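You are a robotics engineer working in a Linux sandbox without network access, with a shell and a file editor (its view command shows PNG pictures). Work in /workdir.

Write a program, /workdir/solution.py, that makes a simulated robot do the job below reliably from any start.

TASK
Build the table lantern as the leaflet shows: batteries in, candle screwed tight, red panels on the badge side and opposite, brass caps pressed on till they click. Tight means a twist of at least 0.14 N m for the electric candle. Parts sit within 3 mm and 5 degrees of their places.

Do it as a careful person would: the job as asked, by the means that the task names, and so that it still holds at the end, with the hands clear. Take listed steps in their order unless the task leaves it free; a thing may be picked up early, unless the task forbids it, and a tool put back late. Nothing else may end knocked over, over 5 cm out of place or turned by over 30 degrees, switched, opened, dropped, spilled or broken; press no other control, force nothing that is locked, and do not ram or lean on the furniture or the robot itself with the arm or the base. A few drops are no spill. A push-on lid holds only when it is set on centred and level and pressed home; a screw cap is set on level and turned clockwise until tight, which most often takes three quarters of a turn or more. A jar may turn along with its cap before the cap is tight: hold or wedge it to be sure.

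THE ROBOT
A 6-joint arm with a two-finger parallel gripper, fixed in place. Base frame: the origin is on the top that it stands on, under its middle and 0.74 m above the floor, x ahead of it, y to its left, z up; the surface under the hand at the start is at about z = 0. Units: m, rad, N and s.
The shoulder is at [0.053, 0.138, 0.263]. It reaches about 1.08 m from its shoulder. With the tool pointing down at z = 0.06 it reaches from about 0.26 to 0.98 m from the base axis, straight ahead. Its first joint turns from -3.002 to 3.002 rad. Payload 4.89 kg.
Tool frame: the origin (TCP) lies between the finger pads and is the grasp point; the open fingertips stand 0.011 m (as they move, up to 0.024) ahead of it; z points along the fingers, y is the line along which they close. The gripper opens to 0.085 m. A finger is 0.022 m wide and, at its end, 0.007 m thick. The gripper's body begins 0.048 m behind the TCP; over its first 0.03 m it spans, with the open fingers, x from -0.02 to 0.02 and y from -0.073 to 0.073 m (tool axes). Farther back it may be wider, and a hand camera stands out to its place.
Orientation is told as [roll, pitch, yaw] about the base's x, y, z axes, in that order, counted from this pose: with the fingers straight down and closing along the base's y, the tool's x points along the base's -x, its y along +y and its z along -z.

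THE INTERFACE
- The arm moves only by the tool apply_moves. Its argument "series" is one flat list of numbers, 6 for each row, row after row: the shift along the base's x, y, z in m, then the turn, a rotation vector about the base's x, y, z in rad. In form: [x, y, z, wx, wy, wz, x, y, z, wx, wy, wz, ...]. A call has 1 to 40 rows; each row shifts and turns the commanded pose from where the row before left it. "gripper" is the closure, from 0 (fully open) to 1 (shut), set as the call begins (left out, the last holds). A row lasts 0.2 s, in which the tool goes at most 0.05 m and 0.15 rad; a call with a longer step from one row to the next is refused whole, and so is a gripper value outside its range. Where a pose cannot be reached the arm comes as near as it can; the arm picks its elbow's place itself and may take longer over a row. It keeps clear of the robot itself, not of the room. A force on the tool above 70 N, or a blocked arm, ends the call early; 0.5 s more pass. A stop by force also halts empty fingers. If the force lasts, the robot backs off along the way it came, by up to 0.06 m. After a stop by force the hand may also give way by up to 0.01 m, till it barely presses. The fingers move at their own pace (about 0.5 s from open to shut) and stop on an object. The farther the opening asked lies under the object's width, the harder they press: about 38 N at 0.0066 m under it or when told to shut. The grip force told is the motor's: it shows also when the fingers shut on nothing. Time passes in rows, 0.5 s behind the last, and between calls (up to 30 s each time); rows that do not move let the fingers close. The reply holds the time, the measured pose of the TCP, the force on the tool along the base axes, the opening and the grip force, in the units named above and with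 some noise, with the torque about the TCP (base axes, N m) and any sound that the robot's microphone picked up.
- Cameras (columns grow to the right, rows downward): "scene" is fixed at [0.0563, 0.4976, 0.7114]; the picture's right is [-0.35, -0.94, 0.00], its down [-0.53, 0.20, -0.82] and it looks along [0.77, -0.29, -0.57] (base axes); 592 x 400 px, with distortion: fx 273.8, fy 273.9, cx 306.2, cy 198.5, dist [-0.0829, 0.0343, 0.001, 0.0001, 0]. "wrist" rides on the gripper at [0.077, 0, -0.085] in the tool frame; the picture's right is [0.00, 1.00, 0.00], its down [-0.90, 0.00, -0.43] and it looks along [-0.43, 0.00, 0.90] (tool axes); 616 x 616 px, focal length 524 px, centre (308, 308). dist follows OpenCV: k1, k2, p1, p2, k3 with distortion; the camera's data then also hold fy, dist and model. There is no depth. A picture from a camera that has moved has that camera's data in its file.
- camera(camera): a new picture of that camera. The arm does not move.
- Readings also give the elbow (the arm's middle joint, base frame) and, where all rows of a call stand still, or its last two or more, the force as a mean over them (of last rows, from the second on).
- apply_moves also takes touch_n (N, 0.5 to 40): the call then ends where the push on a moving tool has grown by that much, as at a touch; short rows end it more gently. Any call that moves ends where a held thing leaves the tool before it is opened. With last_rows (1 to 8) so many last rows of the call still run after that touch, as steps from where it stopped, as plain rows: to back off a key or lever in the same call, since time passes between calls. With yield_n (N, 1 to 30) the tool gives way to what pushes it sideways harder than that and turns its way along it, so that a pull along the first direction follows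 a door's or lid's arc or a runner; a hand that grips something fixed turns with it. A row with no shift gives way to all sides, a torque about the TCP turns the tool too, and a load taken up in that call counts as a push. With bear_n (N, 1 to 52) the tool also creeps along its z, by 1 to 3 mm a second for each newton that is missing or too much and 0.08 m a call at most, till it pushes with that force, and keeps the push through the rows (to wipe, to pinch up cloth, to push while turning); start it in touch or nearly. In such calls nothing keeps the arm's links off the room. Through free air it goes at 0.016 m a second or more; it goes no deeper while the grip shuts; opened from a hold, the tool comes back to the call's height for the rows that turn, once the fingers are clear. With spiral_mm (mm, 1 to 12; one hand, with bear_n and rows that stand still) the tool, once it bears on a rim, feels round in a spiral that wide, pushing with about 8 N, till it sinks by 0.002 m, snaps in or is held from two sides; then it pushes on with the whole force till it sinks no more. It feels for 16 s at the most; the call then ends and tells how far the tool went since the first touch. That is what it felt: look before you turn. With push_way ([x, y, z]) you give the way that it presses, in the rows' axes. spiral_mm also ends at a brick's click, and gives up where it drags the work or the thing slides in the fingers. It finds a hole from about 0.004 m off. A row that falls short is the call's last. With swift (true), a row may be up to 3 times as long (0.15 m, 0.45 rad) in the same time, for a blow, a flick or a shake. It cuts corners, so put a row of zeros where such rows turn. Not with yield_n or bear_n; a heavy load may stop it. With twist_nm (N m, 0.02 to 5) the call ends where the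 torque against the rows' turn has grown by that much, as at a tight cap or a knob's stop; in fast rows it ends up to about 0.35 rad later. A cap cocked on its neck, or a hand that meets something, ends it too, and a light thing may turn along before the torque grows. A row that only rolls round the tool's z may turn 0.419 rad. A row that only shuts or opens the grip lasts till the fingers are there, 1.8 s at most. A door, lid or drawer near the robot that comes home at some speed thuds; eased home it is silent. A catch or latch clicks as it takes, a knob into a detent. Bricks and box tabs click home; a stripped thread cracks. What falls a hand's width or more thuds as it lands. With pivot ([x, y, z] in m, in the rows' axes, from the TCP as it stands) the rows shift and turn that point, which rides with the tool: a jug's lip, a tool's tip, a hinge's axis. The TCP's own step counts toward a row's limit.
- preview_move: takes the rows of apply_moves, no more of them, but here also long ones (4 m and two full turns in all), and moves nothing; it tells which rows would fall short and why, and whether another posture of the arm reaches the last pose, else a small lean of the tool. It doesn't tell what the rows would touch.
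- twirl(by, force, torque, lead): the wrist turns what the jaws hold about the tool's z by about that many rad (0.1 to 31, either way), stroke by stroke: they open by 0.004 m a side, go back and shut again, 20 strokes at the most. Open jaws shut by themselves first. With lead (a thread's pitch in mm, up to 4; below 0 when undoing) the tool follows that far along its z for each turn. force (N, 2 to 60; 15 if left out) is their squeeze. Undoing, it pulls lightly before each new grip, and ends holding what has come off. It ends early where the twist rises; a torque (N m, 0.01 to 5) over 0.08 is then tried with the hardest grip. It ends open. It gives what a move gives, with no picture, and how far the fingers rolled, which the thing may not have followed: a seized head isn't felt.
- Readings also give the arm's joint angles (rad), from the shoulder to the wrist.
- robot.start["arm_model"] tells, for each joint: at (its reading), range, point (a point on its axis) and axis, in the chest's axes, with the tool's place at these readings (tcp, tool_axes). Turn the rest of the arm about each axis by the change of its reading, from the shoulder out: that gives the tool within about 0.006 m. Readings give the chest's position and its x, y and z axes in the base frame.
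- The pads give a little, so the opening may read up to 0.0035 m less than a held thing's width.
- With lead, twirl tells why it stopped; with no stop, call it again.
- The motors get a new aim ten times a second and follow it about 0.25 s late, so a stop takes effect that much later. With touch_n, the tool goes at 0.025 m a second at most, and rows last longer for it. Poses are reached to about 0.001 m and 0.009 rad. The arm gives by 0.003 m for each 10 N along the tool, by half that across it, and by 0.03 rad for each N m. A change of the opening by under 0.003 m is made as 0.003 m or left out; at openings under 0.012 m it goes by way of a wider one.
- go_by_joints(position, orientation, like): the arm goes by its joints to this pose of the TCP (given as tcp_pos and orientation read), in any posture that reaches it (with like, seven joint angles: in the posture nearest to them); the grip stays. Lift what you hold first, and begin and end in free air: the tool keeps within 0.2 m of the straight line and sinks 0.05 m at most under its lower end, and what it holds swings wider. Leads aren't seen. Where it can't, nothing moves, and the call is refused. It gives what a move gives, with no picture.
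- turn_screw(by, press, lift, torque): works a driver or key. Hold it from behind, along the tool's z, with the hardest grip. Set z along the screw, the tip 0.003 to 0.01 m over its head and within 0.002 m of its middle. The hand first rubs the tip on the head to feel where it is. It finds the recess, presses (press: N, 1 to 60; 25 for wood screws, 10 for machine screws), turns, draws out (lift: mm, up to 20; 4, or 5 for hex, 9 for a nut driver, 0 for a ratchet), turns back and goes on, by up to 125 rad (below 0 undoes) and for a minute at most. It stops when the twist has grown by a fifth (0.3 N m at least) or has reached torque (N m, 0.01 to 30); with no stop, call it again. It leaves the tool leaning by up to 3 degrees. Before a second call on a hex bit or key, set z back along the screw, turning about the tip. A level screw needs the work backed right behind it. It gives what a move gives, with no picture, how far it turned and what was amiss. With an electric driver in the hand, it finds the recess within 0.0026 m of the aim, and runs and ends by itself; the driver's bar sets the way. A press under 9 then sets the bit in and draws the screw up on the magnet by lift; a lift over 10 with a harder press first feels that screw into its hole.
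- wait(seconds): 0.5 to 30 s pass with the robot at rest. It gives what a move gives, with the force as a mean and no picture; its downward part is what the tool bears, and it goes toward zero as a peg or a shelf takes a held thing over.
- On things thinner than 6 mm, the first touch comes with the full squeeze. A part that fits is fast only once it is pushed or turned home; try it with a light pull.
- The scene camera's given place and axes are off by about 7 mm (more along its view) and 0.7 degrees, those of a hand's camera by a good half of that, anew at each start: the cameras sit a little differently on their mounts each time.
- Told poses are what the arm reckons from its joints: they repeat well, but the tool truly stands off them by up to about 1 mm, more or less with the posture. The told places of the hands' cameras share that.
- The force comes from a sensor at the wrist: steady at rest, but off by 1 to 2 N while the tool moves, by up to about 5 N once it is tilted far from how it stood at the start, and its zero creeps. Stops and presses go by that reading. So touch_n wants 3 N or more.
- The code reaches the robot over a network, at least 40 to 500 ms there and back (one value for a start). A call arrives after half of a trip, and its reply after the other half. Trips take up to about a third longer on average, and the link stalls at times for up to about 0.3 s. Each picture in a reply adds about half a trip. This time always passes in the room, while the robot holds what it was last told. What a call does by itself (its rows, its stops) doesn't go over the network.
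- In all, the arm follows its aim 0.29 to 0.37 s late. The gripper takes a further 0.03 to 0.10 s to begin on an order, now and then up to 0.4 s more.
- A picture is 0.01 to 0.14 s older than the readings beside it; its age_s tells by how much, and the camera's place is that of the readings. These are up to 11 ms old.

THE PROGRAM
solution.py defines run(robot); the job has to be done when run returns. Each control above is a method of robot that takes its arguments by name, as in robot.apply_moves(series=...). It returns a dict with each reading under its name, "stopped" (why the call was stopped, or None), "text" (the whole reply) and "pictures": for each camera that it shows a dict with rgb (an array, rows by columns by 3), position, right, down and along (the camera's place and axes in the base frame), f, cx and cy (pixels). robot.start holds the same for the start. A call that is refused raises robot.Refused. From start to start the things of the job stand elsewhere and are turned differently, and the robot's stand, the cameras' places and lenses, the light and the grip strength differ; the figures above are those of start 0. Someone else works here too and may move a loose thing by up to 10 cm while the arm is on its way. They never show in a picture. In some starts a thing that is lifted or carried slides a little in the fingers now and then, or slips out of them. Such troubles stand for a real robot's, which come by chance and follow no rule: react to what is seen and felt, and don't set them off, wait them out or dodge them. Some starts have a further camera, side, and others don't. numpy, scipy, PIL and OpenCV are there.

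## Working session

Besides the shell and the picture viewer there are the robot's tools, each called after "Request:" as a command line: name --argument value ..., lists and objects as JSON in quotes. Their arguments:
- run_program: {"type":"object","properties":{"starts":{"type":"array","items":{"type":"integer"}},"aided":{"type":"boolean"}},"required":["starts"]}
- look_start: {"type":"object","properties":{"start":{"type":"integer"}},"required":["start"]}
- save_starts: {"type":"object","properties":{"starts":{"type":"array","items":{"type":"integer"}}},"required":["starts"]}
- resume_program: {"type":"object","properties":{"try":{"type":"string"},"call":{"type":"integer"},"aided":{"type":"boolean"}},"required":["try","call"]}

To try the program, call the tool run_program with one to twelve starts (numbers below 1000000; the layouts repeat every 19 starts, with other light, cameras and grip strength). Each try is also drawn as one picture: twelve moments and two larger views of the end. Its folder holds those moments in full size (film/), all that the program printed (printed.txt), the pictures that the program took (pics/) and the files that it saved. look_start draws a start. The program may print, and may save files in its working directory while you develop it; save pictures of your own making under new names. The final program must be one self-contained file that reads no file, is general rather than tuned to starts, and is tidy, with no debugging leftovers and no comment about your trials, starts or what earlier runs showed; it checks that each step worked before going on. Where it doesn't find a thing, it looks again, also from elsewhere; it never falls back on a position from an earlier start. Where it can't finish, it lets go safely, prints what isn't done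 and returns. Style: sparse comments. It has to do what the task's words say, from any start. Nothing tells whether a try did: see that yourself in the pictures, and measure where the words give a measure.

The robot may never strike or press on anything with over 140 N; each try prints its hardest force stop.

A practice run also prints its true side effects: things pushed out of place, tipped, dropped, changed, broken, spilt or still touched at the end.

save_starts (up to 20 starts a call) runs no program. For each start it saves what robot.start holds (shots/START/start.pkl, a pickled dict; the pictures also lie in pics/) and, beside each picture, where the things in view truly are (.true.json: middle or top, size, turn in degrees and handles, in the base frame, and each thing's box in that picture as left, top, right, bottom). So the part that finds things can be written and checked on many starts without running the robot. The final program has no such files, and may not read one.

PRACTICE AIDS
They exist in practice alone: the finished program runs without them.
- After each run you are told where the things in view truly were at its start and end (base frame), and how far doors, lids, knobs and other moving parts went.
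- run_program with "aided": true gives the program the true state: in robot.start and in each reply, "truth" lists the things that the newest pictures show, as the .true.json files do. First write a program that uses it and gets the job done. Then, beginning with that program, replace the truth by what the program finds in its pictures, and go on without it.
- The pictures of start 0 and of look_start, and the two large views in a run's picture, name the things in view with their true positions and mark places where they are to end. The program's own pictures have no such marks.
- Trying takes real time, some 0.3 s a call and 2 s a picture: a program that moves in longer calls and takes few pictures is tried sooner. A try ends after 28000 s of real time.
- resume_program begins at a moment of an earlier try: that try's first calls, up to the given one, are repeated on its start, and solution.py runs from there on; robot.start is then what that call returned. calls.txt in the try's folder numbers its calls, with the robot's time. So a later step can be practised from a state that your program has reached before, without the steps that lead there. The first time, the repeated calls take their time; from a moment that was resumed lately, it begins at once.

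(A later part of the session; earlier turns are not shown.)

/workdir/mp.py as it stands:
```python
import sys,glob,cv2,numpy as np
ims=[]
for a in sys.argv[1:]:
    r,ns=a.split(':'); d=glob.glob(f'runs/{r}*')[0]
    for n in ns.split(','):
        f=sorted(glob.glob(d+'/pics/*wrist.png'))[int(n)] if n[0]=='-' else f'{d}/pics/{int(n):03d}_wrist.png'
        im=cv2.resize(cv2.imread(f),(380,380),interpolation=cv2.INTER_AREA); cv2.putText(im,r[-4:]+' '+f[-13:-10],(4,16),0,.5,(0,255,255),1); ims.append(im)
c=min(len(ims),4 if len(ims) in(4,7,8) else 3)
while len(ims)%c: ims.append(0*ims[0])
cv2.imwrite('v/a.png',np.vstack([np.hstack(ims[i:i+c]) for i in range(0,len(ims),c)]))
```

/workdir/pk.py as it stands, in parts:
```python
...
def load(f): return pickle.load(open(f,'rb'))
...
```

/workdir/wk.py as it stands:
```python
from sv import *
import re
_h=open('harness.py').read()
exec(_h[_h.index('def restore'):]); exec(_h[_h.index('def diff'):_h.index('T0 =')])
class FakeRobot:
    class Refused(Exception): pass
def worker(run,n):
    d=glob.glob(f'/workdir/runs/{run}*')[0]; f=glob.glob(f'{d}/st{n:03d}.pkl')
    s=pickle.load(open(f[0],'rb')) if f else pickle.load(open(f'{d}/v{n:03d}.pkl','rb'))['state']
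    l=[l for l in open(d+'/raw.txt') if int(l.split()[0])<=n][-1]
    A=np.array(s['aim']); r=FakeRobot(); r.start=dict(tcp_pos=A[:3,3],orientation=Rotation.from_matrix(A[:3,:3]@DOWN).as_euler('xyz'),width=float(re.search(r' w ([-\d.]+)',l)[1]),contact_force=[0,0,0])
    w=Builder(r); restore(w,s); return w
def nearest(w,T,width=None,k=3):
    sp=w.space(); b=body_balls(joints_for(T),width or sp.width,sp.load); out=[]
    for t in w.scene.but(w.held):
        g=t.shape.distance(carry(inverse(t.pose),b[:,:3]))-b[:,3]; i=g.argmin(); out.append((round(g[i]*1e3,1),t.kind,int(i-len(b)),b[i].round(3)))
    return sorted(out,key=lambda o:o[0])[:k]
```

Request:
run_program --starts '[1098,1107,1089,1090,1092,1093]'

```text
start 1098: the program ran to its end; ended at 1123 s after 478 calls; force stops 0; side effects: none; picture: runs/108_start1098/film.png
truly, at the start (base frame, m): lantern base middle [0.67, -0.324, 0.048], turned 72.0 degrees; lantern battery middle [0.546, -0.188, 0.045], turned 18.0 degrees; lantern battery middle [0.87, -0.393, 0.045], turned 156.0 degrees; grooved post middle [0.59, -0.148, 0.122], turned 90.0 degrees; grooved post middle [0.59, -0.092, 0.122], turned 180.0 degrees; grooved post middle [0.59, -0.038, 0.122], turned 90.0 degrees; grooved post middle [0.59, 0.017, 0.122], turned 0.0 degrees; red paper panel middle [0.63, -0.665, 0.08], turned 180.0 degrees; lattice strip middle [0.795, -0.663, 0.043], turned 180.0 degrees; blue paper panel middle [0.63, -0.61, 0.08], turned -180.0 degrees; lattice strip middle [0.795, -0.608, 0.043], turned 180.0 degrees; red paper panel middle [0.63, -0.555, 0.08], turned 180.0 degrees; lattice strip middle [0.795, -0.553, 0.043], turned 180.0 degrees; blue paper panel middle [0.63, -0.495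, 0.08], turned -180.0 degrees; lattice strip middle [0.795, -0.498, 0.043], turned 180.0 degrees; lantern top frame middle [0.758, 0.012, 0.045], turned -136.0 degrees
truly, at the end (base frame, m): lantern base middle [0.67, -0.324, 0.048], turned 72.0 degrees; grooved post middle [0.707, -0.397, 0.131], turned 72.0 degrees; grooved post middle [0.744, -0.287, 0.131], turned 161.0 degrees; grooved post middle [0.597, -0.361, 0.131], turned -18.0 degrees; grooved post middle [0.634, -0.25, 0.131], turned -108.0 degrees; red paper panel middle [0.725, -0.342, 0.111], turned 72.0 degrees; lattice strip middle [0.616, -0.305, 0.186], turned -108.0 degrees; blue paper panel middle [0.652, -0.379, 0.111], turned -18.0 degrees; red paper panel middle [0.615, -0.306, 0.111], turned -108.0 degrees; lattice strip middle [0.652, -0.379, 0.186], turned -18.0 degrees; blue paper panel middle [0.689, -0.269, 0.111], turned -18.0 degrees; lattice strip middle [0.689, -0.269, 0.186], turned -19.0 degrees; lantern top frame middle [0.67, -0.324, 0.23], turned 72.0 degrees; electric candle middle [0.67, -0.324, 0.103], turned 1.0 degrees; corner cap middle [0.707, -0.397, 0.228], turned -139.0 degrees; corner cap middle [0.597, -0.361, 0.228], turned -108.0 degrees
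setback: stopped in row 7: the held thing left the tool; the commanded pose is now the measured one
setback: the candle slipped out of the fingers
the lantern is built

start 1107: the program ran to its end; ended at 1302 s after 520 calls; force stops 0; side effects: none; picture: runs/108_start1107/film.png
truly, at the start (base frame, m): lantern base middle [0.613, -0.31, 0.048], turned -173.0 degrees; lantern battery middle [0.796, -0.224, 0.045], turned 29.0 degrees; lantern battery middle [0.878, -0.162, 0.045], turned 173.0 degrees; grooved post middle [0.59, -0.148, 0.122], turned 90.0 degrees; grooved post middle [0.59, -0.092, 0.122], turned 180.0 degrees; grooved post middle [0.59, -0.038, 0.122], turned 90.0 degrees; grooved post middle [0.59, 0.017, 0.122], turned 0.0 degrees; red paper panel middle [0.63, -0.665, 0.08], turned -180.0 degrees; lattice strip middle [0.795, -0.663, 0.043], turned -180.0 degrees; blue paper panel middle [0.63, -0.61, 0.08], turned -180.0 degrees; lattice strip middle [0.795, -0.608, 0.043], turned -180.0 degrees; red paper panel middle [0.63, -0.555, 0.08], turned -180.0 degrees; lattice strip middle [0.795, -0.553, 0.043], turned -180.0 degrees; blue paper panel middle [0.63, -0.495, 0.08], turned -180.0 degrees; lattice strip middle [0.795, -0.498, 0.043], turned -180.0 degrees; lantern top frame middle [0.79, 0.117, 0.045], turned -105.0 degrees
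truly, at the end (base frame, m): lantern base middle [0.612, -0.309, 0.048], turned -173.0 degrees; lantern battery middle [0.603, -0.311, 0.08], turned -145.0 degrees; lantern battery middle [0.62, -0.308, 0.08], turned 0.0 degrees; grooved post middle [0.676, -0.36, 0.131], turned 97.0 degrees; grooved post middle [0.662, -0.245, 0.131], turned -172.0 degrees; grooved post middle [0.561, -0.374, 0.131], turned 7.0 degrees; grooved post middle [0.547, -0.259, 0.131], turned -83.0 degrees; red paper panel middle [0.619, -0.367, 0.111], turned 7.0 degrees; lattice strip middle [0.554, -0.317, 0.186], turned -83.0 degrees; blue paper panel middle [0.669, -0.302, 0.111], turned 97.0 degrees; lattice strip middle [0.669, -0.303, 0.186], turned 97.0 degrees; red paper panel middle [0.604, -0.252, 0.111], turned -173.0 degrees; lattice strip middle [0.619, -0.367, 0.186], turned 7.0 degrees; blue paper panel middle [0.555, -0.317, 0.111], turned -83.0 degrees; lattice strip middle [0.604, -0.252, 0.186], turned -173.0 degrees; lantern top frame middle [0.612, -0.31, 0.23], turned 7.0 degrees
setback: the cap is not where it was
setback: stopped in row 7: the held thing left the tool; the commanded pose is now the measured one
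setback: the cap slipped out of the fingers
the lantern is built

start 1089: the program ran to its end; ended at 1029 s after 369 calls; force stops 0; side effects: none; picture: runs/108_start1089/film.png
truly, at the start (base frame, m): lantern base middle [0.736, -0.372, 0.048], turned 68.0 degrees; lantern battery middle [0.892, -0.364, 0.045], turned 2.0 degrees; lantern battery middle [0.886, -0.276, 0.045], turned -49.0 degrees; grooved post middle [0.59, -0.198, 0.122], turned 90.0 degrees; grooved post middle [0.59, -0.142, 0.122], turned 180.0 degrees; grooved post middle [0.59, -0.088, 0.122], turned 90.0 degrees; grooved post middle [0.59, -0.033, 0.122], turned 0.0 degrees; red paper panel middle [0.63, -0.715, 0.08], turned 180.0 degrees; lattice strip middle [0.795, -0.712, 0.043], turned 180.0 degrees; blue paper panel middle [0.63, -0.66, 0.08], turned -180.0 degrees; lattice strip middle [0.795, -0.657, 0.043], turned 180.0 degrees; red paper panel middle [0.63, -0.605, 0.08], turned 180.0 degrees; lattice strip middle [0.795, -0.602, 0.043], turned 180.0 degrees; blue paper panel middle [0.63, -0.545, 0.08], turned -180.0 degrees; lattice strip middle [0.795, -0.547, 0.043], turned 180.0 degrees; lantern top frame middle [0.798, -0.008, 0.045], turned 170.0 degrees
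truly, at the end (base frame, m): lantern base middle [0.736, -0.372, 0.048], turned 68.0 degrees; lantern battery middle [0.733, -0.38, 0.08], turned 70.0 degrees; lantern battery middle [0.739, -0.365, 0.08], turned 20.0 degrees; grooved post middle [0.768, -0.448, 0.131], turned 68.0 degrees; grooved post middle [0.812, -0.34, 0.131], turned 158.0 degrees; grooved post middle [0.704, -0.297, 0.131], turned -112.0 degrees; grooved post middle [0.661, -0.404, 0.131], turned -22.0 degrees; red paper panel middle [0.683, -0.351, 0.111], turned -112.0 degrees; lattice strip middle [0.683, -0.35, 0.186], turned -112.0 degrees; blue paper panel middle [0.715, -0.426, 0.111], turned -22.0 degrees; lattice strip middle [0.715, -0.426, 0.186], turned 158.0 degrees; red paper panel middle [0.79, -0.394, 0.111], turned 68.0 degrees; lattice strip middle [0.79, -0.394, 0.186], turned 68.0 degrees; blue paper panel middle [0.758, -0.318, 0.111], turned -22.0 degrees; lattice strip middle [0.782, -0.495, 0.023], turned 174.0 degrees; lantern top frame middle [0.798, -0.008, 0.045], turned 170.0 degrees
setback: the candle has shifted
setback: stopped in row 7: the held thing left the tool; the commanded pose is now the measured one
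setback: the strip slipped out of the fingers
setback: the strip is not home
setback: no strip can be reached
setback: no strip can be reached
setback: no strip can be reached
setback: no strip can be reached
setback: no strip can be reached
setback: no strip can be reached
setback: no strip can be reached
setback: no strip can be reached
setback: no strip can be reached
setback: no strip can be reached
setback: no strip can be reached
setback: no strip can be reached
setback: no strip can be reached
setback: no strip can be reached
setback: no strip can be reached
setback: no strip can be reached
setback: no strip can be reached
not done: 1 x strip not fitted, 1 x frame not fitted, 4 x cap not fitted

start 1090: the program ran to its end; ended at 1152 s after 465 calls; force stops 0; side effects: none; picture: runs/108_start1090/film.png
truly, at the start (base frame, m): lantern base middle [0.764, -0.286, 0.048], turned 29.0 degrees; lantern battery middle [0.754, -0.09, 0.045], turned 65.0 degrees; lantern battery middle [0.494, -0.119, 0.045], turned -62.0 degrees; grooved post middle [0.59, -0.148, 0.122], turned 90.0 degrees; grooved post middle [0.59, -0.092, 0.122], turned 180.0 degrees; grooved post middle [0.59, -0.038, 0.122], turned 90.0 degrees; grooved post middle [0.59, 0.017, 0.122], turned 0.0 degrees; red paper panel middle [0.63, -0.665, 0.08], turned 180.0 degrees; lattice strip middle [0.795, -0.663, 0.043], turned 180.0 degrees; blue paper panel middle [0.63, -0.61, 0.08], turned -180.0 degrees; lattice strip middle [0.795, -0.608, 0.043], turned 180.0 degrees; red paper panel middle [0.63, -0.555, 0.08], turned 180.0 degrees; lattice strip middle [0.795, -0.553, 0.043], turned 180.0 degrees; blue paper panel middle [0.63, -0.495, 0.08], turned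 -180.0 degrees; lattice strip middle [0.795, -0.498, 0.043], turned 180.0 degrees; lantern top frame middle [0.774, 0.05, 0.045], turned 78.0 degrees
truly, at the end (base frame, m): lantern base middle [0.764, -0.286, 0.048], turned 29.0 degrees; grooved post middle [0.843, -0.308, 0.131], turned 119.0 degrees; grooved post middle [0.786, -0.206, 0.131], turned -151.0 degrees; grooved post middle [0.742, -0.365, 0.131], turned 29.0 degrees; grooved post middle [0.685, -0.263, 0.131], turned -61.0 degrees; red paper panel middle [0.793, -0.337, 0.111], turned 29.0 degrees; lattice strip middle [0.736, -0.235, 0.186], turned -151.0 degrees; blue paper panel middle [0.814, -0.257, 0.111], turned 119.0 degrees; lattice strip middle [0.792, -0.337, 0.186], turned 29.0 degrees; red paper panel middle [0.736, -0.235, 0.111], turned -151.0 degrees; lattice strip middle [0.815, -0.257, 0.186], turned 119.0 degrees; blue paper panel middle [0.714, -0.314, 0.111], turned -61.0 degrees; lattice strip middle [0.714, -0.314, 0.186], turned -61.0 degrees; lantern top frame middle [0.764, -0.286, 0.23], turned 29.0 degrees; electric candle middle [0.764, -0.286, 0.103], turned -67.0 degrees; corner cap middle [0.742, -0.365, 0.228], turned -119.0 degrees
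setback: the candle is not where it was
the lantern is built

start 1092: the program ran to its end; ended at 1140 s after 456 calls; force stops 0; side effects: none; picture: runs/108_start1092/film.png
truly, at the start (base frame, m): lantern base middle [0.664, -0.369, 0.048], turned -115.0 degrees; lantern battery middle [0.821, -0.441, 0.045], turned -14.0 degrees; lantern battery middle [0.8, 0.044, 0.045], turned -24.0 degrees; grooved post middle [0.54, -0.148, 0.122], turned 90.0 degrees; grooved post middle [0.54, -0.092, 0.122], turned 180.0 degrees; grooved post middle [0.54, -0.038, 0.122], turned 90.0 degrees; grooved post middle [0.54, 0.017, 0.122], turned 0.0 degrees; red paper panel middle [0.58, -0.665, 0.08], turned 180.0 degrees; lattice strip middle [0.745, -0.663, 0.043], turned 180.0 degrees; blue paper panel middle [0.58, -0.61, 0.08], turned -180.0 degrees; lattice strip middle [0.745, -0.608, 0.043], turned 180.0 degrees; red paper panel middle [0.58, -0.555, 0.08], turned 180.0 degrees; lattice strip middle [0.745, -0.553, 0.043], turned 180.0 degrees; blue paper panel middle [0.58, -0.495, 0.08], turned -180.0 degrees; lattice strip middle [0.745, -0.498, 0.043], turned 180.0 degrees; lantern top frame middle [0.673, 0.035, 0.045], turned 81.0 degrees
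truly, at the end (base frame, m): lantern base middle [0.664, -0.369, 0.048], turned -115.0 degrees; lantern battery middle [0.66, -0.376, 0.08], turned -129.0 degrees; lantern battery middle [0.667, -0.361, 0.08], turned -138.0 degrees; grooved post middle [0.692, -0.446, 0.131], turned 65.0 degrees; grooved post middle [0.741, -0.341, 0.131], turned 155.0 degrees; grooved post middle [0.587, -0.397, 0.131], turned -25.0 degrees; grooved post middle [0.635, -0.292, 0.131], turned -115.0 degrees; red paper panel middle [0.716, -0.393, 0.111], turned 65.0 degrees; lattice strip middle [0.611, -0.344, 0.186], turned -115.0 degrees; blue paper panel middle [0.639, -0.421, 0.111], turned -25.0 degrees; lattice strip middle [0.716, -0.393, 0.186], turned 65.0 degrees; red paper panel middle [0.611, -0.345, 0.111], turned -115.0 degrees; lattice strip middle [0.639, -0.421, 0.186], turned -25.0 degrees; blue paper panel middle [0.688, -0.316, 0.111], turned -25.0 degrees; lattice strip middle [0.688, -0.316, 0.186], turned -25.0 degrees; lantern top frame middle [0.664, -0.369, 0.23], turned -115.0 degrees
the lantern is built

start 1093: the program ran to its end; ended at 1284 s after 668 calls; force stops 0; side effects: none; picture: runs/108_start1093/film.png
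truly, at the start (base frame, m): lantern base middle [0.615, -0.355, 0.048], turned 99.0 degrees; lantern battery middle [0.544, -0.231, 0.045], turned -88.0 degrees; lantern battery middle [0.789, -0.389, 0.045], turned 154.0 degrees; grooved post middle [0.54, -0.148, 0.122], turned 90.0 degrees; grooved post middle [0.54, -0.092, 0.122], turned 180.0 degrees; grooved post middle [0.54, -0.038, 0.122], turned 90.0 degrees; grooved post middle [0.54, 0.017, 0.122], turned 0.0 degrees; red paper panel middle [0.58, -0.665, 0.08], turned 180.0 degrees; lattice strip middle [0.745, -0.662, 0.043], turned 180.0 degrees; blue paper panel middle [0.58, -0.61, 0.08], turned -180.0 degrees; lattice strip middle [0.745, -0.607, 0.043], turned 180.0 degrees; red paper panel middle [0.58, -0.555, 0.08], turned 180.0 degrees; lattice strip middle [0.745, -0.552, 0.043], turned 180.0 degrees; blue paper panel middle [0.58, -0.495, 0.08], turned -180.0 degrees; lattice strip middle [0.745, -0.497, 0.043], turned 180.0 degrees; lantern top frame middle [0.691, 0.142, 0.045], turned -116.0 degrees
truly, at the end (base frame, m): lantern base middle [0.615, -0.355, 0.048], turned 99.0 degrees; grooved post middle [0.682, -0.403, 0.131], turned 99.0 degrees; grooved post middle [0.663, -0.288, 0.131], turned -171.0 degrees; grooved post middle [0.567, -0.422, 0.131], turned 10.0 degrees; grooved post middle [0.548, -0.307, 0.131], turned -81.0 degrees; red paper panel middle [0.672, -0.346, 0.111], turned 99.0 degrees; lattice strip middle [0.731, -0.632, 0.037], turned 175.0 degrees; blue paper panel middle [0.624, -0.413, 0.111], turned 9.0 degrees; lattice strip middle [0.745, -0.608, 0.043], turned 180.0 degrees; red paper panel middle [0.557, -0.365, 0.111], turned -81.0 degrees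; lattice strip middle [0.745, -0.552, 0.043], turned 180.0 degrees; blue paper panel middle [0.606, -0.298, 0.111], turned -171.0 degrees; lattice strip middle [0.745, -0.497, 0.043], turned 180.0 degrees; lantern top frame middle [0.691, 0.142, 0.045], turned -116.0 degrees; electric candle middle [0.615, -0.355, 0.103], turned -117.0 degrees; corner cap middle [0.624, -0.237, 0.029], turned -85.0 degrees
setback: stopped in row 8: the held thing left the tool; the commanded pose is now the measured one
setback: the strip slipped out of the fingers
setback: a strip is not to be found
setback: a strip is not to be found
setback: a strip is not to be found
setback: a strip is not to be found
setback: a strip is not to be found
setback: a strip is not to be found
setback: a strip is not to be found
setback: a strip is not to be found
setback: a strip is not to be found
setback: a strip is not to be found
setback: a strip is not to be found
setback: a strip is not to be found
setback: a strip is not to be found
setback: a strip is not to be found
setback: a strip is not to be found
setback: a strip is not to be found
not done: 4 x strip not fitted, 1 x frame not fitted, 4 x cap not fitted
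```

```bash
cd /workdir && python3 - <<'E'
import json,glob
for r,lo,hi in (('1089',-34,None),):
  for f in sorted(glob.glob(f'runs/108_start{r}/pics/*wrist.json'))[lo:hi]:
    d=json.load(open(f)); print(r,f[-14:-11],[round(x,2) for x in d['position']],end='; ')
print()
for f in sorted(glob.glob(f'runs/108_start1093/pics/*wrist.json'))[50:90]:
    d=json.load(open(f)); print(f[-14:-11],[round(x,2) for x in d['position']],end='; ')
E
echo; sed -n 1,168p src/d_scene.py; sed -n 255,400p src/d_scene.py
```

```text
1089 194 [0.78, -0.44, 0.27]; 1089 211 [0.72, -0.45, 0.26]; 1089 214 [0.59, -0.27, 0.33]; 1089 221 [0.74, -0.52, 0.3]; 1089 228 [0.59, -0.22, 0.33]; 1089 235 [0.78, -0.41, 0.3]; 1089 242 [0.59, -0.01, 0.33]; 1089 249 [0.68, -0.37, 0.3]; 1089 257 [0.59, 0.04, 0.33]; 1089 263 [0.69, -0.33, 0.3]; 1089 271 [0.5, -0.72, 0.25]; 1089 277 [0.64, -0.45, 0.4]; 1089 285 [0.71, -0.67, 0.28]; 1089 291 [0.64, -0.4, 0.43]; 1089 299 [0.71, -0.62, 0.28]; 1089 306 [0.76, -0.47, 0.42]; 1089 313 [0.71, -0.54, 0.28]; 1089 320 [0.69, -0.29, 0.43]; 1089 327 [0.84, -0.6, 0.23]; 1089 335 [0.77, -0.45, 0.37]; 1089 343 [0.87, -0.55, 0.22]; 1089 350 [0.6, -0.58, 0.36]; 1089 352 [0.82, -0.47, 0.39]; 1089 355 [0.79, -0.43, 0.35]; 1089 361 [0.56, -0.42, 0.36]; 1089 363 [0.78, -0.57, 0.36]; 1089 374 [0.32, -0.6, 0.5]; 1089 376 [0.17, -0.42, 0.5]; 1089 379 [0.75, -0.71, 0.23]; 1089 385 [0.68, -0.36, 0.39]; 1089 393 [0.66, -0.65, 0.18]; 1089 399 [0.61, -0.39, 0.33]; 1089 414 [0.31, -0.38, 0.5]; 1089 416 [0.3, -0.13, 0.5]; 
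233 [0.54, -0.11, 0.33]; 239 [0.49, -0.43, 0.3]; 247 [0.46, 0.02, 0.33]; 253 [0.54, -0.23, 0.3]; 255 [0.54, -0.23, 0.31]; 263 [0.66, -0.67, 0.28]; 270 [0.68, -0.42, 0.42]; 278 [0.67, -0.42, 0.42]; 285 [0.66, -0.62, 0.28]; 291 [0.55, -0.42, 0.42]; 299 [0.66, -0.56, 0.28]; 305 [0.55, -0.29, 0.42]; 313 [0.67, -0.48, 0.28]; 319 [0.7, -0.28, 0.42]; 327 [0.7, -0.66, 0.23]; 334 [0.7, -0.5, 0.36]; 336 [0.57, -0.69, 0.35]; 338 [0.48, -0.5, 0.23]; 341 [0.83, -0.61, 0.39]; 345 [0.39, 0.16, 0.53]; 347 [0.25, 0.31, 0.53]; 349 [0.38, 0.43, 0.51]; 351 [0.49, 0.31, 0.51]; 353 [0.57, 0.16, 0.51]; 355 [0.59, -0.0, 0.51]; 357 [0.57, -0.17, 0.51]; 359 [0.49, -0.32, 0.51]; 361 [0.34, -0.24, 0.53]; 363 [0.42, -0.05, 0.53]; 369 [0.42, 0.05, 0.53]; 371 [0.34, 0.24, 0.53]; 373 [0.49, 0.32, 0.51]; 375 [0.57, 0.17, 0.51]; 377 [0.59, 0.0, 0.51]; 379 [0.57, -0.16, 0.51]; 381 [0.49, -0.31, 0.51]; 383 [0.38, -0.43, 0.51]; 385 [0.25, -0.31, 0.53]; 387 [0.39, -0.16, 0.53]; 392 [0.41, 0.11, 0.53]; 


# ---------------------------------------------------------------- finding things

WORK_AREA = ((0.05, -0.85), (1.05, 0.75))
# kind of rack: what it holds and how high that stands off the table
RACKS = {"post rack": ("post", 0.005), "panel rack": ("panel", 0.004), "strip rack": ("strip", 0.004)}
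RACK_LEAN = {"panel": 0.14, "strip": 0.24}


def bare(t):
    return (np.ptp(t, axis=-1) < 0.17) & (np.abs(t[..., 1]) < 0.6)


def brassy(t):
    return t[..., 1] - t[..., 2] > 0.75


def green(t):
    return (t[..., 1] - t[..., 0] > 0.16) & (t[..., 1] - t[..., 2] > 0.03)


def creamy(t):
    return (t[..., 1] > 0.35) & (t[..., 0] - t[..., 2] > 0.08) & (t[..., 0] - t[..., 2] < 0.6)


def waxy(t):
    return (t[..., 1] > -0.1) & (t[..., 0] - t[..., 2] > 0.15) & (t[..., 0] - t[..., 1] < 0.36)


def reddish(t):
    return t[..., 0] - t[..., 1] > 0.85


def bluish(t):
    return t[..., 2] - t[..., 0] > 0.2


def walnut(t):
    return (t[..., 0] - t[..., 1] > np.maximum(t[..., 1] - t[..., 2] + 0.04, 0.24)) & (t[..., 1] < 0.1) & ~reddish(t)


def tipped(quarters, height):
    return pose((0, 0, height * MM), rot(EY * quarters * PI / 2))


# the ways in which a part can be put down and gripped again, the upright one first
RESTS = {
    "battery": [pose(), tipped(1, 7.1)],
    "candle": [pose(), tipped(1, 24)],
    "cap": [pose(), tipped(1, 9)],
    "post": [pose()] + [tipped(1, 9) @ turned(EZ, k * PI / 2) for k in range(4)],
    "strip": [pose()],
    "panel": [pose()],
    "frame": [pose(), tipped(0.7, 65), tipped(0.7, 65) @ turned(EZ, PI / 2)],
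}
# the colour that gives a round thing away, and how far up its axis it lies
CUES = {"battery": [(green, 0.017)], "cap": [(brassy, 0.009)], "candle": [(brassy, 0.08), (creamy, 0.035)]}

GLYPH = (".#..........", ".##########.", ".....####...", "....#######.", ".##########.", "..#.#######.",
         "..####..###.", "..#########.", ".##########.", ".#..#######.", ".#..#######.")


def least_score(kind):
    """The share of a thing's edges that have to show. Fewer will do where its colour gives it away."""
    return 0.41 if kind in CUES else 0.48


def marking(cue, xs, ys, zs, shows):
    """A colour, a grid of a part's points given in mm, and weights that count for or against the colour there."""
    points = np.array(list(itertools.product(xs, ys, zs)), float)
    coloured = np.array([shows(*point) for point in points])
    return cue, points * MM, np.where(coloured, 1 / coloured.sum(), -1 / np.sum(~coloured))


def in_disc(x, _, z):
    row, column = int((76 - z) // 4), int((x + 24) // 4)
    return np.hypot(x, z - 56) < 35 and not (0 <= row < 11 and 0 <= column < 12 and GLYPH[row][column] == "#")


def in_lattice(x, _, z):
    return abs(x) < 44 and 7.5 < z < 26 and abs(z - 26 + 18.5 * abs(x % 22 - 11) / 11) > 3


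# for each kind, the markings of each of its sorts; a search starts from the first marking
MARKINGS = {
    "panel": [[marking(reddish, range(-38, 39, 4), [-1], range(18, 95, 4), in_disc)],
              [marking(bluish, range(-48, 49, 8), [-1], range(4, 90, 8), lambda x, _, z: abs(x) < 44 and 9 < z < 66)]],
    "strip": [[marking(reddish, np.arange(-18, 19) * 2.75, [-1.5], (3, 10, 14.5, 19, 23.5, 31), in_lattice)]],
    "post": [[marking(brassy, (-7, 0, 7), (-7, 0, 7), range(163, 204, 5), lambda x, y, z: x == y == 0 and 171 < z < 194),
              marking(walnut, (-16, -5, 5, 16), (-16, -5, 5, 16), range(11, 170, 22), lambda x, y, _: np.hypot(x, y) < 9)]],
    "candle": [[marking(waxy, *[range(-32, 33, 16)] * 2, range(7, 70, 14), lambda x, y, _: np.hypot(x, y) < 24)]],
    "frame": [[marking(walnut, range(-80, 81, 20), range(-80, 81, 20), [6],
                       lambda x, y, _: max(abs(x), abs(y)) == 60 or (y == 0 and abs(x) < 60))]],
}


def breed_poses(shape, markings, views, masks, table):
    """Poses of any attitude that suit a part's colours and edges, bred from random ones. The best come first."""
    chance, seeds = np.random.default_rng(len(views)), []
    maps = [[np.float32(cue(view.tints) & mask) for cue, _, _ in markings] for view, mask in zip(views, masks)]
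    for view, (first, *_) in zip(views, maps):
        _, labels, stats, _ = cv2.connectedComponentsWithStats(np.uint8(first))
        pixels = np.argwhere(first * stats[labels, cv2.CC_STAT_AREA] > 20)
        if len(pixels):
            odds = stats[labels[tuple(pixels.T)], cv2.CC_STAT_AREA] ** -0.7
            seeds += [view.hit(pixel[::-1], table.z + 0.25 * chance.uniform() ** 3)
                      for pixel in chance.choice(pixels, 800, p=odds / odds.sum())]
    seeds = np.repeat([spot for spot in seeds if table.inset(spot) > -0.06], 6, axis=0)
    if not len(seeds):
        return []
    anchors, edges = markings[0][1][markings[0][2] > 0], shape.edges[::len(shape.edges) // 70]

    def merit(axes, origins, blurred):
        total = 0
        for view, images in zip(views, blurred):
            C = view.pose
            A, o = np.float32(C[:3, :3].T @ axes), np.float32((origins - C[:3, 3]) @ C[:3, :3])[..., None]

            def project(points):
                local = (A.reshape(-1, 3) @ np.float32(points.T)).reshape(len(A), 3, -1) + o
                scale = np.float32(view.focal) / np.maximum(local[:, 2], 0.01)
                return np.dstack([local[:, k] * scale + np.float32(view.middle[k]) for k in (0, 1)])

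            colour = sum(sample(image, project(points)) @ weights for image, (_, points, weights) in zip(images, markings))
            at = project(edges[:, 0])
            u, v = np.moveaxis(project(edges[:, 0] + 0.002 * edges[:, 1]) - at, -1, 0)
            a, b = np.moveaxis(sample(view.field, at), -1, 0)
            inside = np.all(np.abs(at - view.middle) < view.size / 2, axis=-1)
            total = total + colour + np.mean(inside * (a * (v * v - u * u) - 2 * b * u * v) / (u * u + v * v + 0.1), axis=1)
        return total

    axes = Rotation.from_quat(chance.normal(size=(len(seeds), 4))).as_matrix()
    origins = seeds - np.einsum("nij,nj->ni", axes, chance.choice(anchors, len(seeds)))
    for count, size in ((400, 1), (200, 0.6), (80, 0.35), (40, 0.2), (20, 0.1)):
        blurred = [[cv2.GaussianBlur(image, (0, 0), 7 * size) * mask for image in row] for row, mask in zip(maps, masks)]
        scores = np.concatenate([merit(axes[k:k + 5000], origins[k:k + 5000], blurred) for k in range(0, len(axes), 5000)])
        axes, origins, scores = (a[np.argsort(-scores)[:count]] for a in (axes, origins, scores))
        for _ in range(int(2000 / np.sqrt(count))):
            step = size * chance.normal(size=(2, len(axes), 3)) * chance.uniform(size=(2, len(axes), 3))
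            new_axes = axes @ Rotation.from_rotvec(0.4 * step[0]).as_matrix()
            new_origins = origins + 0.015 * step[1] + np.einsum("nij,nj->ni", axes - new_axes, chance.choice(anchors, len(axes)))
            new_scores = merit(new_axes, new_origins, blurred)
            won = new_scores > scores
            axes[won], origins[won], scores[won] = new_axes[won], new_origins[won], new_scores[won]
    return [pose(origins[k], axes[k]) for k in np.argsort(-scores)]


def lookalikes(kind, T):
    """The poses that are easily taken for this one."""
    if kind == "post":
        return [T @ turned(EZ, k * PI / 6) for k in range(12)]
    if kind == "frame":
        middle, turns = pose(0.006 * EZ), [turned(EX, a) @ turned(EZ, b) for a in (0, PI) for b in (0, PI / 2)]
    else:
        middle = pose(np.mean(SHAPES[kind].bounds, axis=0))
        turns = [turned(EY, a) for a in np.arange(0, 6, PI / 2 if kind == "panel" else PI)]
    return [T @ middle @ turn @ inverse(middle) for turn in turns]


def colour_match(markings, T, views, things):
    """Near 1 where the part's colours show just where they should."""
    def share(cue, points):
        found = cue(tint_at(carry(T, points), views, things))
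        return found.sum() / (len(found) + 1)
    return np.mean([share(cue, points[weights > 0]) - share(cue, points[weights < 0]) for cue, points, weights in markings])


            return all(np.linalg.norm(o.centre - thing.centre) > 0.03 for o in self.all(thing.kind))
        spokes = carry(thing.pose, thing.shape.cloud) - thing.centre
        points = np.concatenate([thing.centre + share * spokes for share in (0, 0.35, 0.7, 1)])
        return all(o.shape.distance(carry(inverse(o.pose), points)).min() + o.shape.berth > -0.004
                   and np.linalg.norm(o.centre - thing.centre) > 0.01 for o in self.but(thing))

    def find_flat(self, kind, plan):
        """Places where the pictures show a flat-sided thing of this kind stand on the table, the best first."""
        shape, fits = SHAPES[kind], []
        for T in plan.matches(shape, level(0, 0, self.z), PI, 5):
            views = showing(plan.views, T[:3, 3], shape.radius)
            if kind == "frame":
                T = max((T, T @ turned(EZ, PI / 2)), key=lambda P: fit(FRAME_HANDLE, P, views, ON_TABLE).score)
            fits.append(fit(shape, T, views, ON_TABLE, self.things, reach=0.005))
        return sorted((f for f in fits if f.count > 40), key=lambda f: -f.support)

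    def find_astray(self, kind, views):
        """Places where the pictures show a fallen part, however it lies, the best first."""
        shape, masks, fits = SHAPES[kind], [], []
        for view in views:
            mask = np.pad(np.ones(view.size[::-1] - 2, np.uint8), 1)
            for thing in self.all(kind):
                pixels = view.project(carry(thing.pose, thing.shape.cloud))
                if np.abs(pixels).max() < 5000:
                    cv2.fillConvexPoly(mask, cv2.convexHull(np.int32(pixels)), 0)
            masks.append(mask > 0)
        for markings in MARKINGS[kind]:
            guesses = []
            for T in breed_poses(shape, markings, views, masks, self.table):
                if len(guesses) < 3 and not any(near(T, P, 0.005, 0.1) for P in guesses):
                    guesses.append(T)
            for T in [P for guess in guesses for P in lookalikes(kind, guess)]:
                found = fit(shape, T, views, ANY_WAY, self.things)
                match = colour_match(markings, found.pose, views, self.things)
                found.match = match  # DEV
                if found.support > 2.5 and match > 0.28:
                    fits.append((found.score + match, found))
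        return [found for _, found in sorted(fits, key=lambda pair: -pair[0])]

    def find_leaflet(self, plan):
        """Adds or replaces the leaflet if it shows."""
        shape, others, fits = SHAPES["leaflet"], self.but(*self.all("leaflet")), []
        for T in plan.matches(shape, level(0, 0, self.z), 2 * PI, 16):
            found = fit(shape, T, plan.views, (0.02, 0.02, 0.005, 0, 0, 0.2), others, reach=0.02)
            ahead = found.pose[0, 3] > 0.25
            if ahead and found.count > 120 and found.score > 0.25 and is_paper(found.pose, plan.views):
                fits.append(found)
        log('leaflet', [(desc(f.pose), round(f.score, 2), f.count) for f in sorted(fits, key=lambda f: -f.score)[:3]])  # DEV
        if fits:
            T = max(fits, key=lambda f: f.score ** 2 * f.count).pose
            self.things = others + [Thing("leaflet", level(*T[:2, 3], self.z, heading(T[:3, 0])))]

    def surfaces(self, view, pixel, height):
        """Where a pixel's ray is at this height over the table, and over any low top that it meets."""
        yield view.hit(pixel, self.z + height)
        for thing in self.things:
            if thing.kind in (*RACKS, "base", "holder"):
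                spot = view.hit(pixel, self.z + thing.shape.boxes[0][1][2] + height)
                if thing.shape.distance(carry(inverse(thing.pose), [spot - (height + 0.001) * EZ]))[0] < 0:
                    yield spot

    def colour_spots(self, kind, views):
        """Each patch of a round thing's colour: its place, and a pose of the thing with the patch at the origin."""
        for (cue, along), rest in itertools.product(CUES[kind], RESTS[kind]):
            anchor, spots = carry(rest, along * EZ), []
            least, most = (0.035, 0.075) if cue is creamy else (0.004, 0.03)
            for view in views:
                _, _, stats, middles = cv2.connectedComponentsWithStats(cue(view.tints).astype(np.uint8))
                for area, pixel in zip(stats[1:, cv2.CC_STAT_AREA], middles[1:]):
                    for spot in self.surfaces(view, pixel, anchor[2]) if area > 12 else ():
                        size = np.sqrt(area) * np.linalg.norm(spot - view.pose[:3, 3]) / view.focal
                        if (least < size < most and spot[0] > 0.1 and np.hypot(*spot[:2]) < 1.1
                                and all(np.linalg.norm(spot - s) > 0.005 for s in spots)
                                and view.sees(spot[None], self.things)[0]):
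                            spots.append(spot)
                            yield spot, pose(-anchor) @ rest

    def find_round(self, kind, views):
        """Places where the pictures show a round thing of this kind, the best first."""
        shape, fits = SHAPES[kind], []
        for spot, rest in self.colour_spots(kind, views):
            best = showing(views, spot, 0)[:4]
            yaws = [0] if rest[2, 2] > 0.9 else np.arange(0, 2 * PI, min(PI / 8, 0.012 / shape.radius))
            for T in likeliest(shape, [level(*spot, yaw) @ rest for yaw in yaws], best, self.things, 0.006, 0.0015)[:3]:
                fits.append(fit(shape, T, best, ON_TABLE, self.things, reach=0.1 * shape.radius))
        return sorted((f for f in fits if f.count > 25), key=lambda f: -f.score)

    def add_found(self, kind, fits, wanted, astray=False):
        added = []
        for found in fits:
            thing = Thing(kind, found.pose)
            thing.astray = astray
            if found.score > least_score(kind) and len(self.all(kind)) < wanted and self.room_for(thing):
                self.things.append(thing)
                added.append(thing)
        return added


def rack_load(kind, T):
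    part, foot = RACKS[kind]
    return [Thing(part, T @ level(x, 0, foot, PI / 2)) for x in RACK_SLOTS]


def fit_racked(thing, views, others):
    """How a part stands in the slot in whose middle it was put."""
    if thing.kind == "post":
        turns, spread = [turned(EZ, k * PI / 2) for k in range(4)], (0.001, 0.001, 0.0005, 0.008, 0.008, 0.02)
    else:
        turns = [turned(EX, a) for a in np.linspace(-1, 1, 25) * RACK_LEAN[thing.kind]]
        spread = (0.002, 0.001, 0.0005, 0.02, 0.002, 0.01)
    T = likeliest(thing.shape, [thing.pose @ turn for turn in turns], views, others, 0.001, 0.001)[0]
    return fit(thing.shape, T, views, spread, others, T, 0.003 if thing.kind == "post" else 0.002)


def fit_on_socket(seat, views, others):
    """How a candle stands on its socket, and whether that is level and down on the thread."""
    shape, views = SHAPES["candle"], showing(views, seat[:3, 3], 0.1)[:4]
    leans = [pose()] + [turned(rot(EZ * a) @ EX, b) for a in np.arange(12) * PI / 6 for b in (0.1, 0.2, 0.3)]
    poses = likeliest(shape, [shifted(seat, 0.006 * EZ) @ lean for lean in leans], views, others, 0.012, 0.002, (EX, EY, EZ))
    found = max((fit(shape, T, views, ANY_WAY, others) for T in poses[:4] + [seat]), key=lambda f: f.support)
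    return found, found.pose[2, 2] > np.cos(0.08) and (found.pose - seat)[2, 3] < 0.007


def right_way_round(found, view, things):
    """A cap's fit or its reverse. The outline is alike from both ends, so a bore that shows counts extra."""
    def merit(f):
        bore = fit(CAP_BORE, f.pose, [view], (0.0005, 0.0005, 0, 0, 0, 0), things, f.pose, 0.001)
        return f.score + 0.6 * max(bore.score - CHANCE, 0)

    cap, away = SHAPES["cap"], unit((found.pose - view.pose)[:3, 3] * (1, 1, 0))
    reverse = found.pose @ pose(cap.bounds[1][2] * EZ, rot(EX * PI))
    rivals = [fit(cap, shifted(reverse, 0.002 * k * away), [view], (0.004, 0.004, 0, 0, 0, 0.1), things, reach=0.002)
              for k in range(-3, 4)]
    return max(found, *rivals, key=merit)


def showing(views, point, radius):
    """The views that have this ball in their field, the nearest first."""
    def depth(view):
        return np.linalg.norm(point - view.pose[:3, 3])

    def inside(view):
        if not radius:
            return view.sees(point[None])[0]
        return np.all(np.abs(view.project(point) - view.middle) < view.size / 2 + radius * view.focal / depth(view))
    return sorted(filter(inside, views), key=depth)
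```

```bash
cd /workdir && python3 mp.py 108_start1089:350,352,355,361 108_start1093:334,336,338,341; sed -n 239,256p src/d_scene.py; cat sv.py | head -40; sed -n 5,40p wk.py; grep -n "class View" -A40 src/c_vision.py; grep -n "class Lens" -A12 src/c_vision.py; grep -n "def strip_shape" -A16 src/b_parts.py;  grep -n "def rack_shape" -A16 src/b_parts.py
```

```text
            score = min(found.score, np.mean([f.score for f in fits]))
            if score > best and self.room_for(rack):
                best, choice = score, (rack, load, fits)
        if best > 0.4:
            rack, load, fits = choice
            for thing, found in zip(load, fits):
                thing.pose = found.pose
            self.things += [rack] + load

    def empty_slots(self, kind):
        """Parts of this kind as they would stand in the free slots of their rack."""
        return [part for rack in self.all(kind + " rack") for part in rack_load(rack.kind, rack.pose)
                if all(apart(part.pose, t.pose)[0] > 0.01 for t in self.all(kind))]

    def room_for(self, thing):
        if thing.astray:
            return all(np.linalg.norm(o.centre - thing.centre) > 0.03 for o in self.all(thing.kind))
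        spokes = carry(thing.pose, thing.shape.cloud) - thing.centre
"""sv.py run call[:x0,y0,size] ... [-o overlay]"""
from dev import *
def loadview(run,n,lens=None):
    d=pickle.load(open(glob.glob(f'/workdir/runs/{run}*/v{int(n):03d}.pkl')[0],'rb')); s=d['state']
    if lens is None: lens=Lens(); lens.error=np.array(s['err']); lens.cast=np.array(s['cast'],np.float32)
    T=d['told']; v=View(dict(rgb=cv2.imdecode(d['jpg'],1),position=T[:3,3],right=T[:3,0],down=T[:3,1],along=T[:3,2],f=d['f'],cx=d['mid'][0]+.5,cy=d['mid'][1]+.5),lens,d['tool'],d['width'])
    v.things=[]; v.truth=d['truth']; v.state=s
    for k,x in enumerate(s['things']):
        t=Thing(x['kind'],None); t.__dict__.update({a:np.array(b) if isinstance(b,list) else b for a,b in x.items()}); v.things.append(t)
        if k==s['held']: t.pose=v.tool@np.array(s['hold']); v.held=t; v.load=[copy.copy(t)]
    return v
if __name__=='__main__':
    a=[x for x in sys.argv[2:] if x[0]!='-']; ims=[]; run=sys.argv[1]
    S=616 if len(a)<=2 else 420 if len(a)<=6 else 320
    for x in a:
        if '/' in x: run,x=x.split('/')
        n,_,c=x.partition(':'); v=loadview(run,n)
        x0,y0,sz=map(int,c.split(',')) if c else (0,0,616); sc=S/sz
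        im=draw(v,v.things if '-o' in sys.argv else [],sc)[int(y0*sc):int(y0*sc)+S,int(x0*sc):int(x0*sc)+S]
        im=cv2.resize(im,(S,S)); cv2.putText(im,n,(4,16),0,.6,(0,255,255),2); ims.append(im)
    mont(ims,'v/a.png',min(len(ims),2 if len(a)==4 else 3 if len(a)<=6 else 4),1)
class FakeRobot:
    class Refused(Exception): pass
def worker(run,n):
    d=glob.glob(f'/workdir/runs/{run}*')[0]; f=glob.glob(f'{d}/st{n:03d}.pkl')
    s=pickle.load(open(f[0],'rb')) if f else pickle.load(open(f'{d}/v{n:03d}.pkl','rb'))['state']
    l=[l for l in open(d+'/raw.txt') if int(l.split()[0])<=n][-1]
    A=np.array(s['aim']); r=FakeRobot(); r.start=dict(tcp_pos=A[:3,3],orientation=Rotation.from_matrix(A[:3,:3]@DOWN).as_euler('xyz'),width=float(re.search(r' w ([-\d.]+)',l)[1]),contact_force=[0,0,0])
    w=Builder(r); restore(w,s); return w
def nearest(w,T,width=None,k=3):
    sp=w.space(); b=body_balls(joints_for(T),width or sp.width,sp.load); out=[]
    for t in w.scene.but(w.held):
        g=t.shape.distance(carry(inverse(t.pose),b[:,:3]))-b[:,3]; i=g.argmin(); out.append((round(g[i]*1e3,1),t.kind,int(i-len(b)),b[i].round(3)))
    return sorted(out,key=lambda o:o[0])[:k]
40:class View:
41-    def __init__(self, picture, lens, tool, width, load=()):
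42-        self.rgb = np.ascontiguousarray(picture["rgb"], np.uint8)
43-        self.told, self.lens, self.tool, self.load = told_pose(picture), lens, tool, load
44-        self.hand = hand_shape(round(width / MM))
45-        self.focal = picture["f"]
46-        self.middle = np.array([picture["cx"], picture["cy"]]) - 0.5
47-        self.size = np.array(self.rgb.shape[1::-1])
48-
49-    @property
50-    def pose(self):
51-        return self.told @ self.lens.error
52-
53-    @functools.cached_property
54-    def smooth(self):
55-        return cv2.GaussianBlur(self.rgb.astype(np.float32), (0, 0), 0.7)
56-
57-    @functools.cached_property
58-    def slopes(self):
59-        return gradients(self.smooth)
60-
61-    @functools.cached_property
62-    def field(self):
63-        return edge_field(self.rgb, 1.5, 0.04)
64-
65-    @functools.cached_property
66-    def logs(self):
67-        return np.log(cv2.GaussianBlur(self.smooth, (0, 0), 0.8) + 6)
68-
69-    @property
70-    def tints(self):
71-        """Log colours with the table's own colour taken out."""
72-        return self.logs - self.lens.cast
73-
74-    def project(self, points):
75-        local = carry(inverse(self.pose), points)
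76-        return local[..., :2] / np.maximum(local[..., 2:], 1e-3) * self.focal + self.middle
77-
78-    def hit(self, pixel, z):
79-        T = self.pose
80-        ray = T[:3, :3] @ np.r_[(pixel - self.middle) / self.focal, 1]
9:class Lens:
10-    """How the wrist camera truly sits, relative to its told place, and its colour cast."""
11-
12-    def __init__(self):
13-        self.error = np.eye(4)
14-        self.cast = np.zeros(3, np.float32)
15-
16-
17-def told_pose(picture):
18-    u, _, v = np.linalg.svd(np.c_[picture["right"], picture["down"], picture["along"]])
19-    return pose(picture["position"], u @ v)
20-
21-
```

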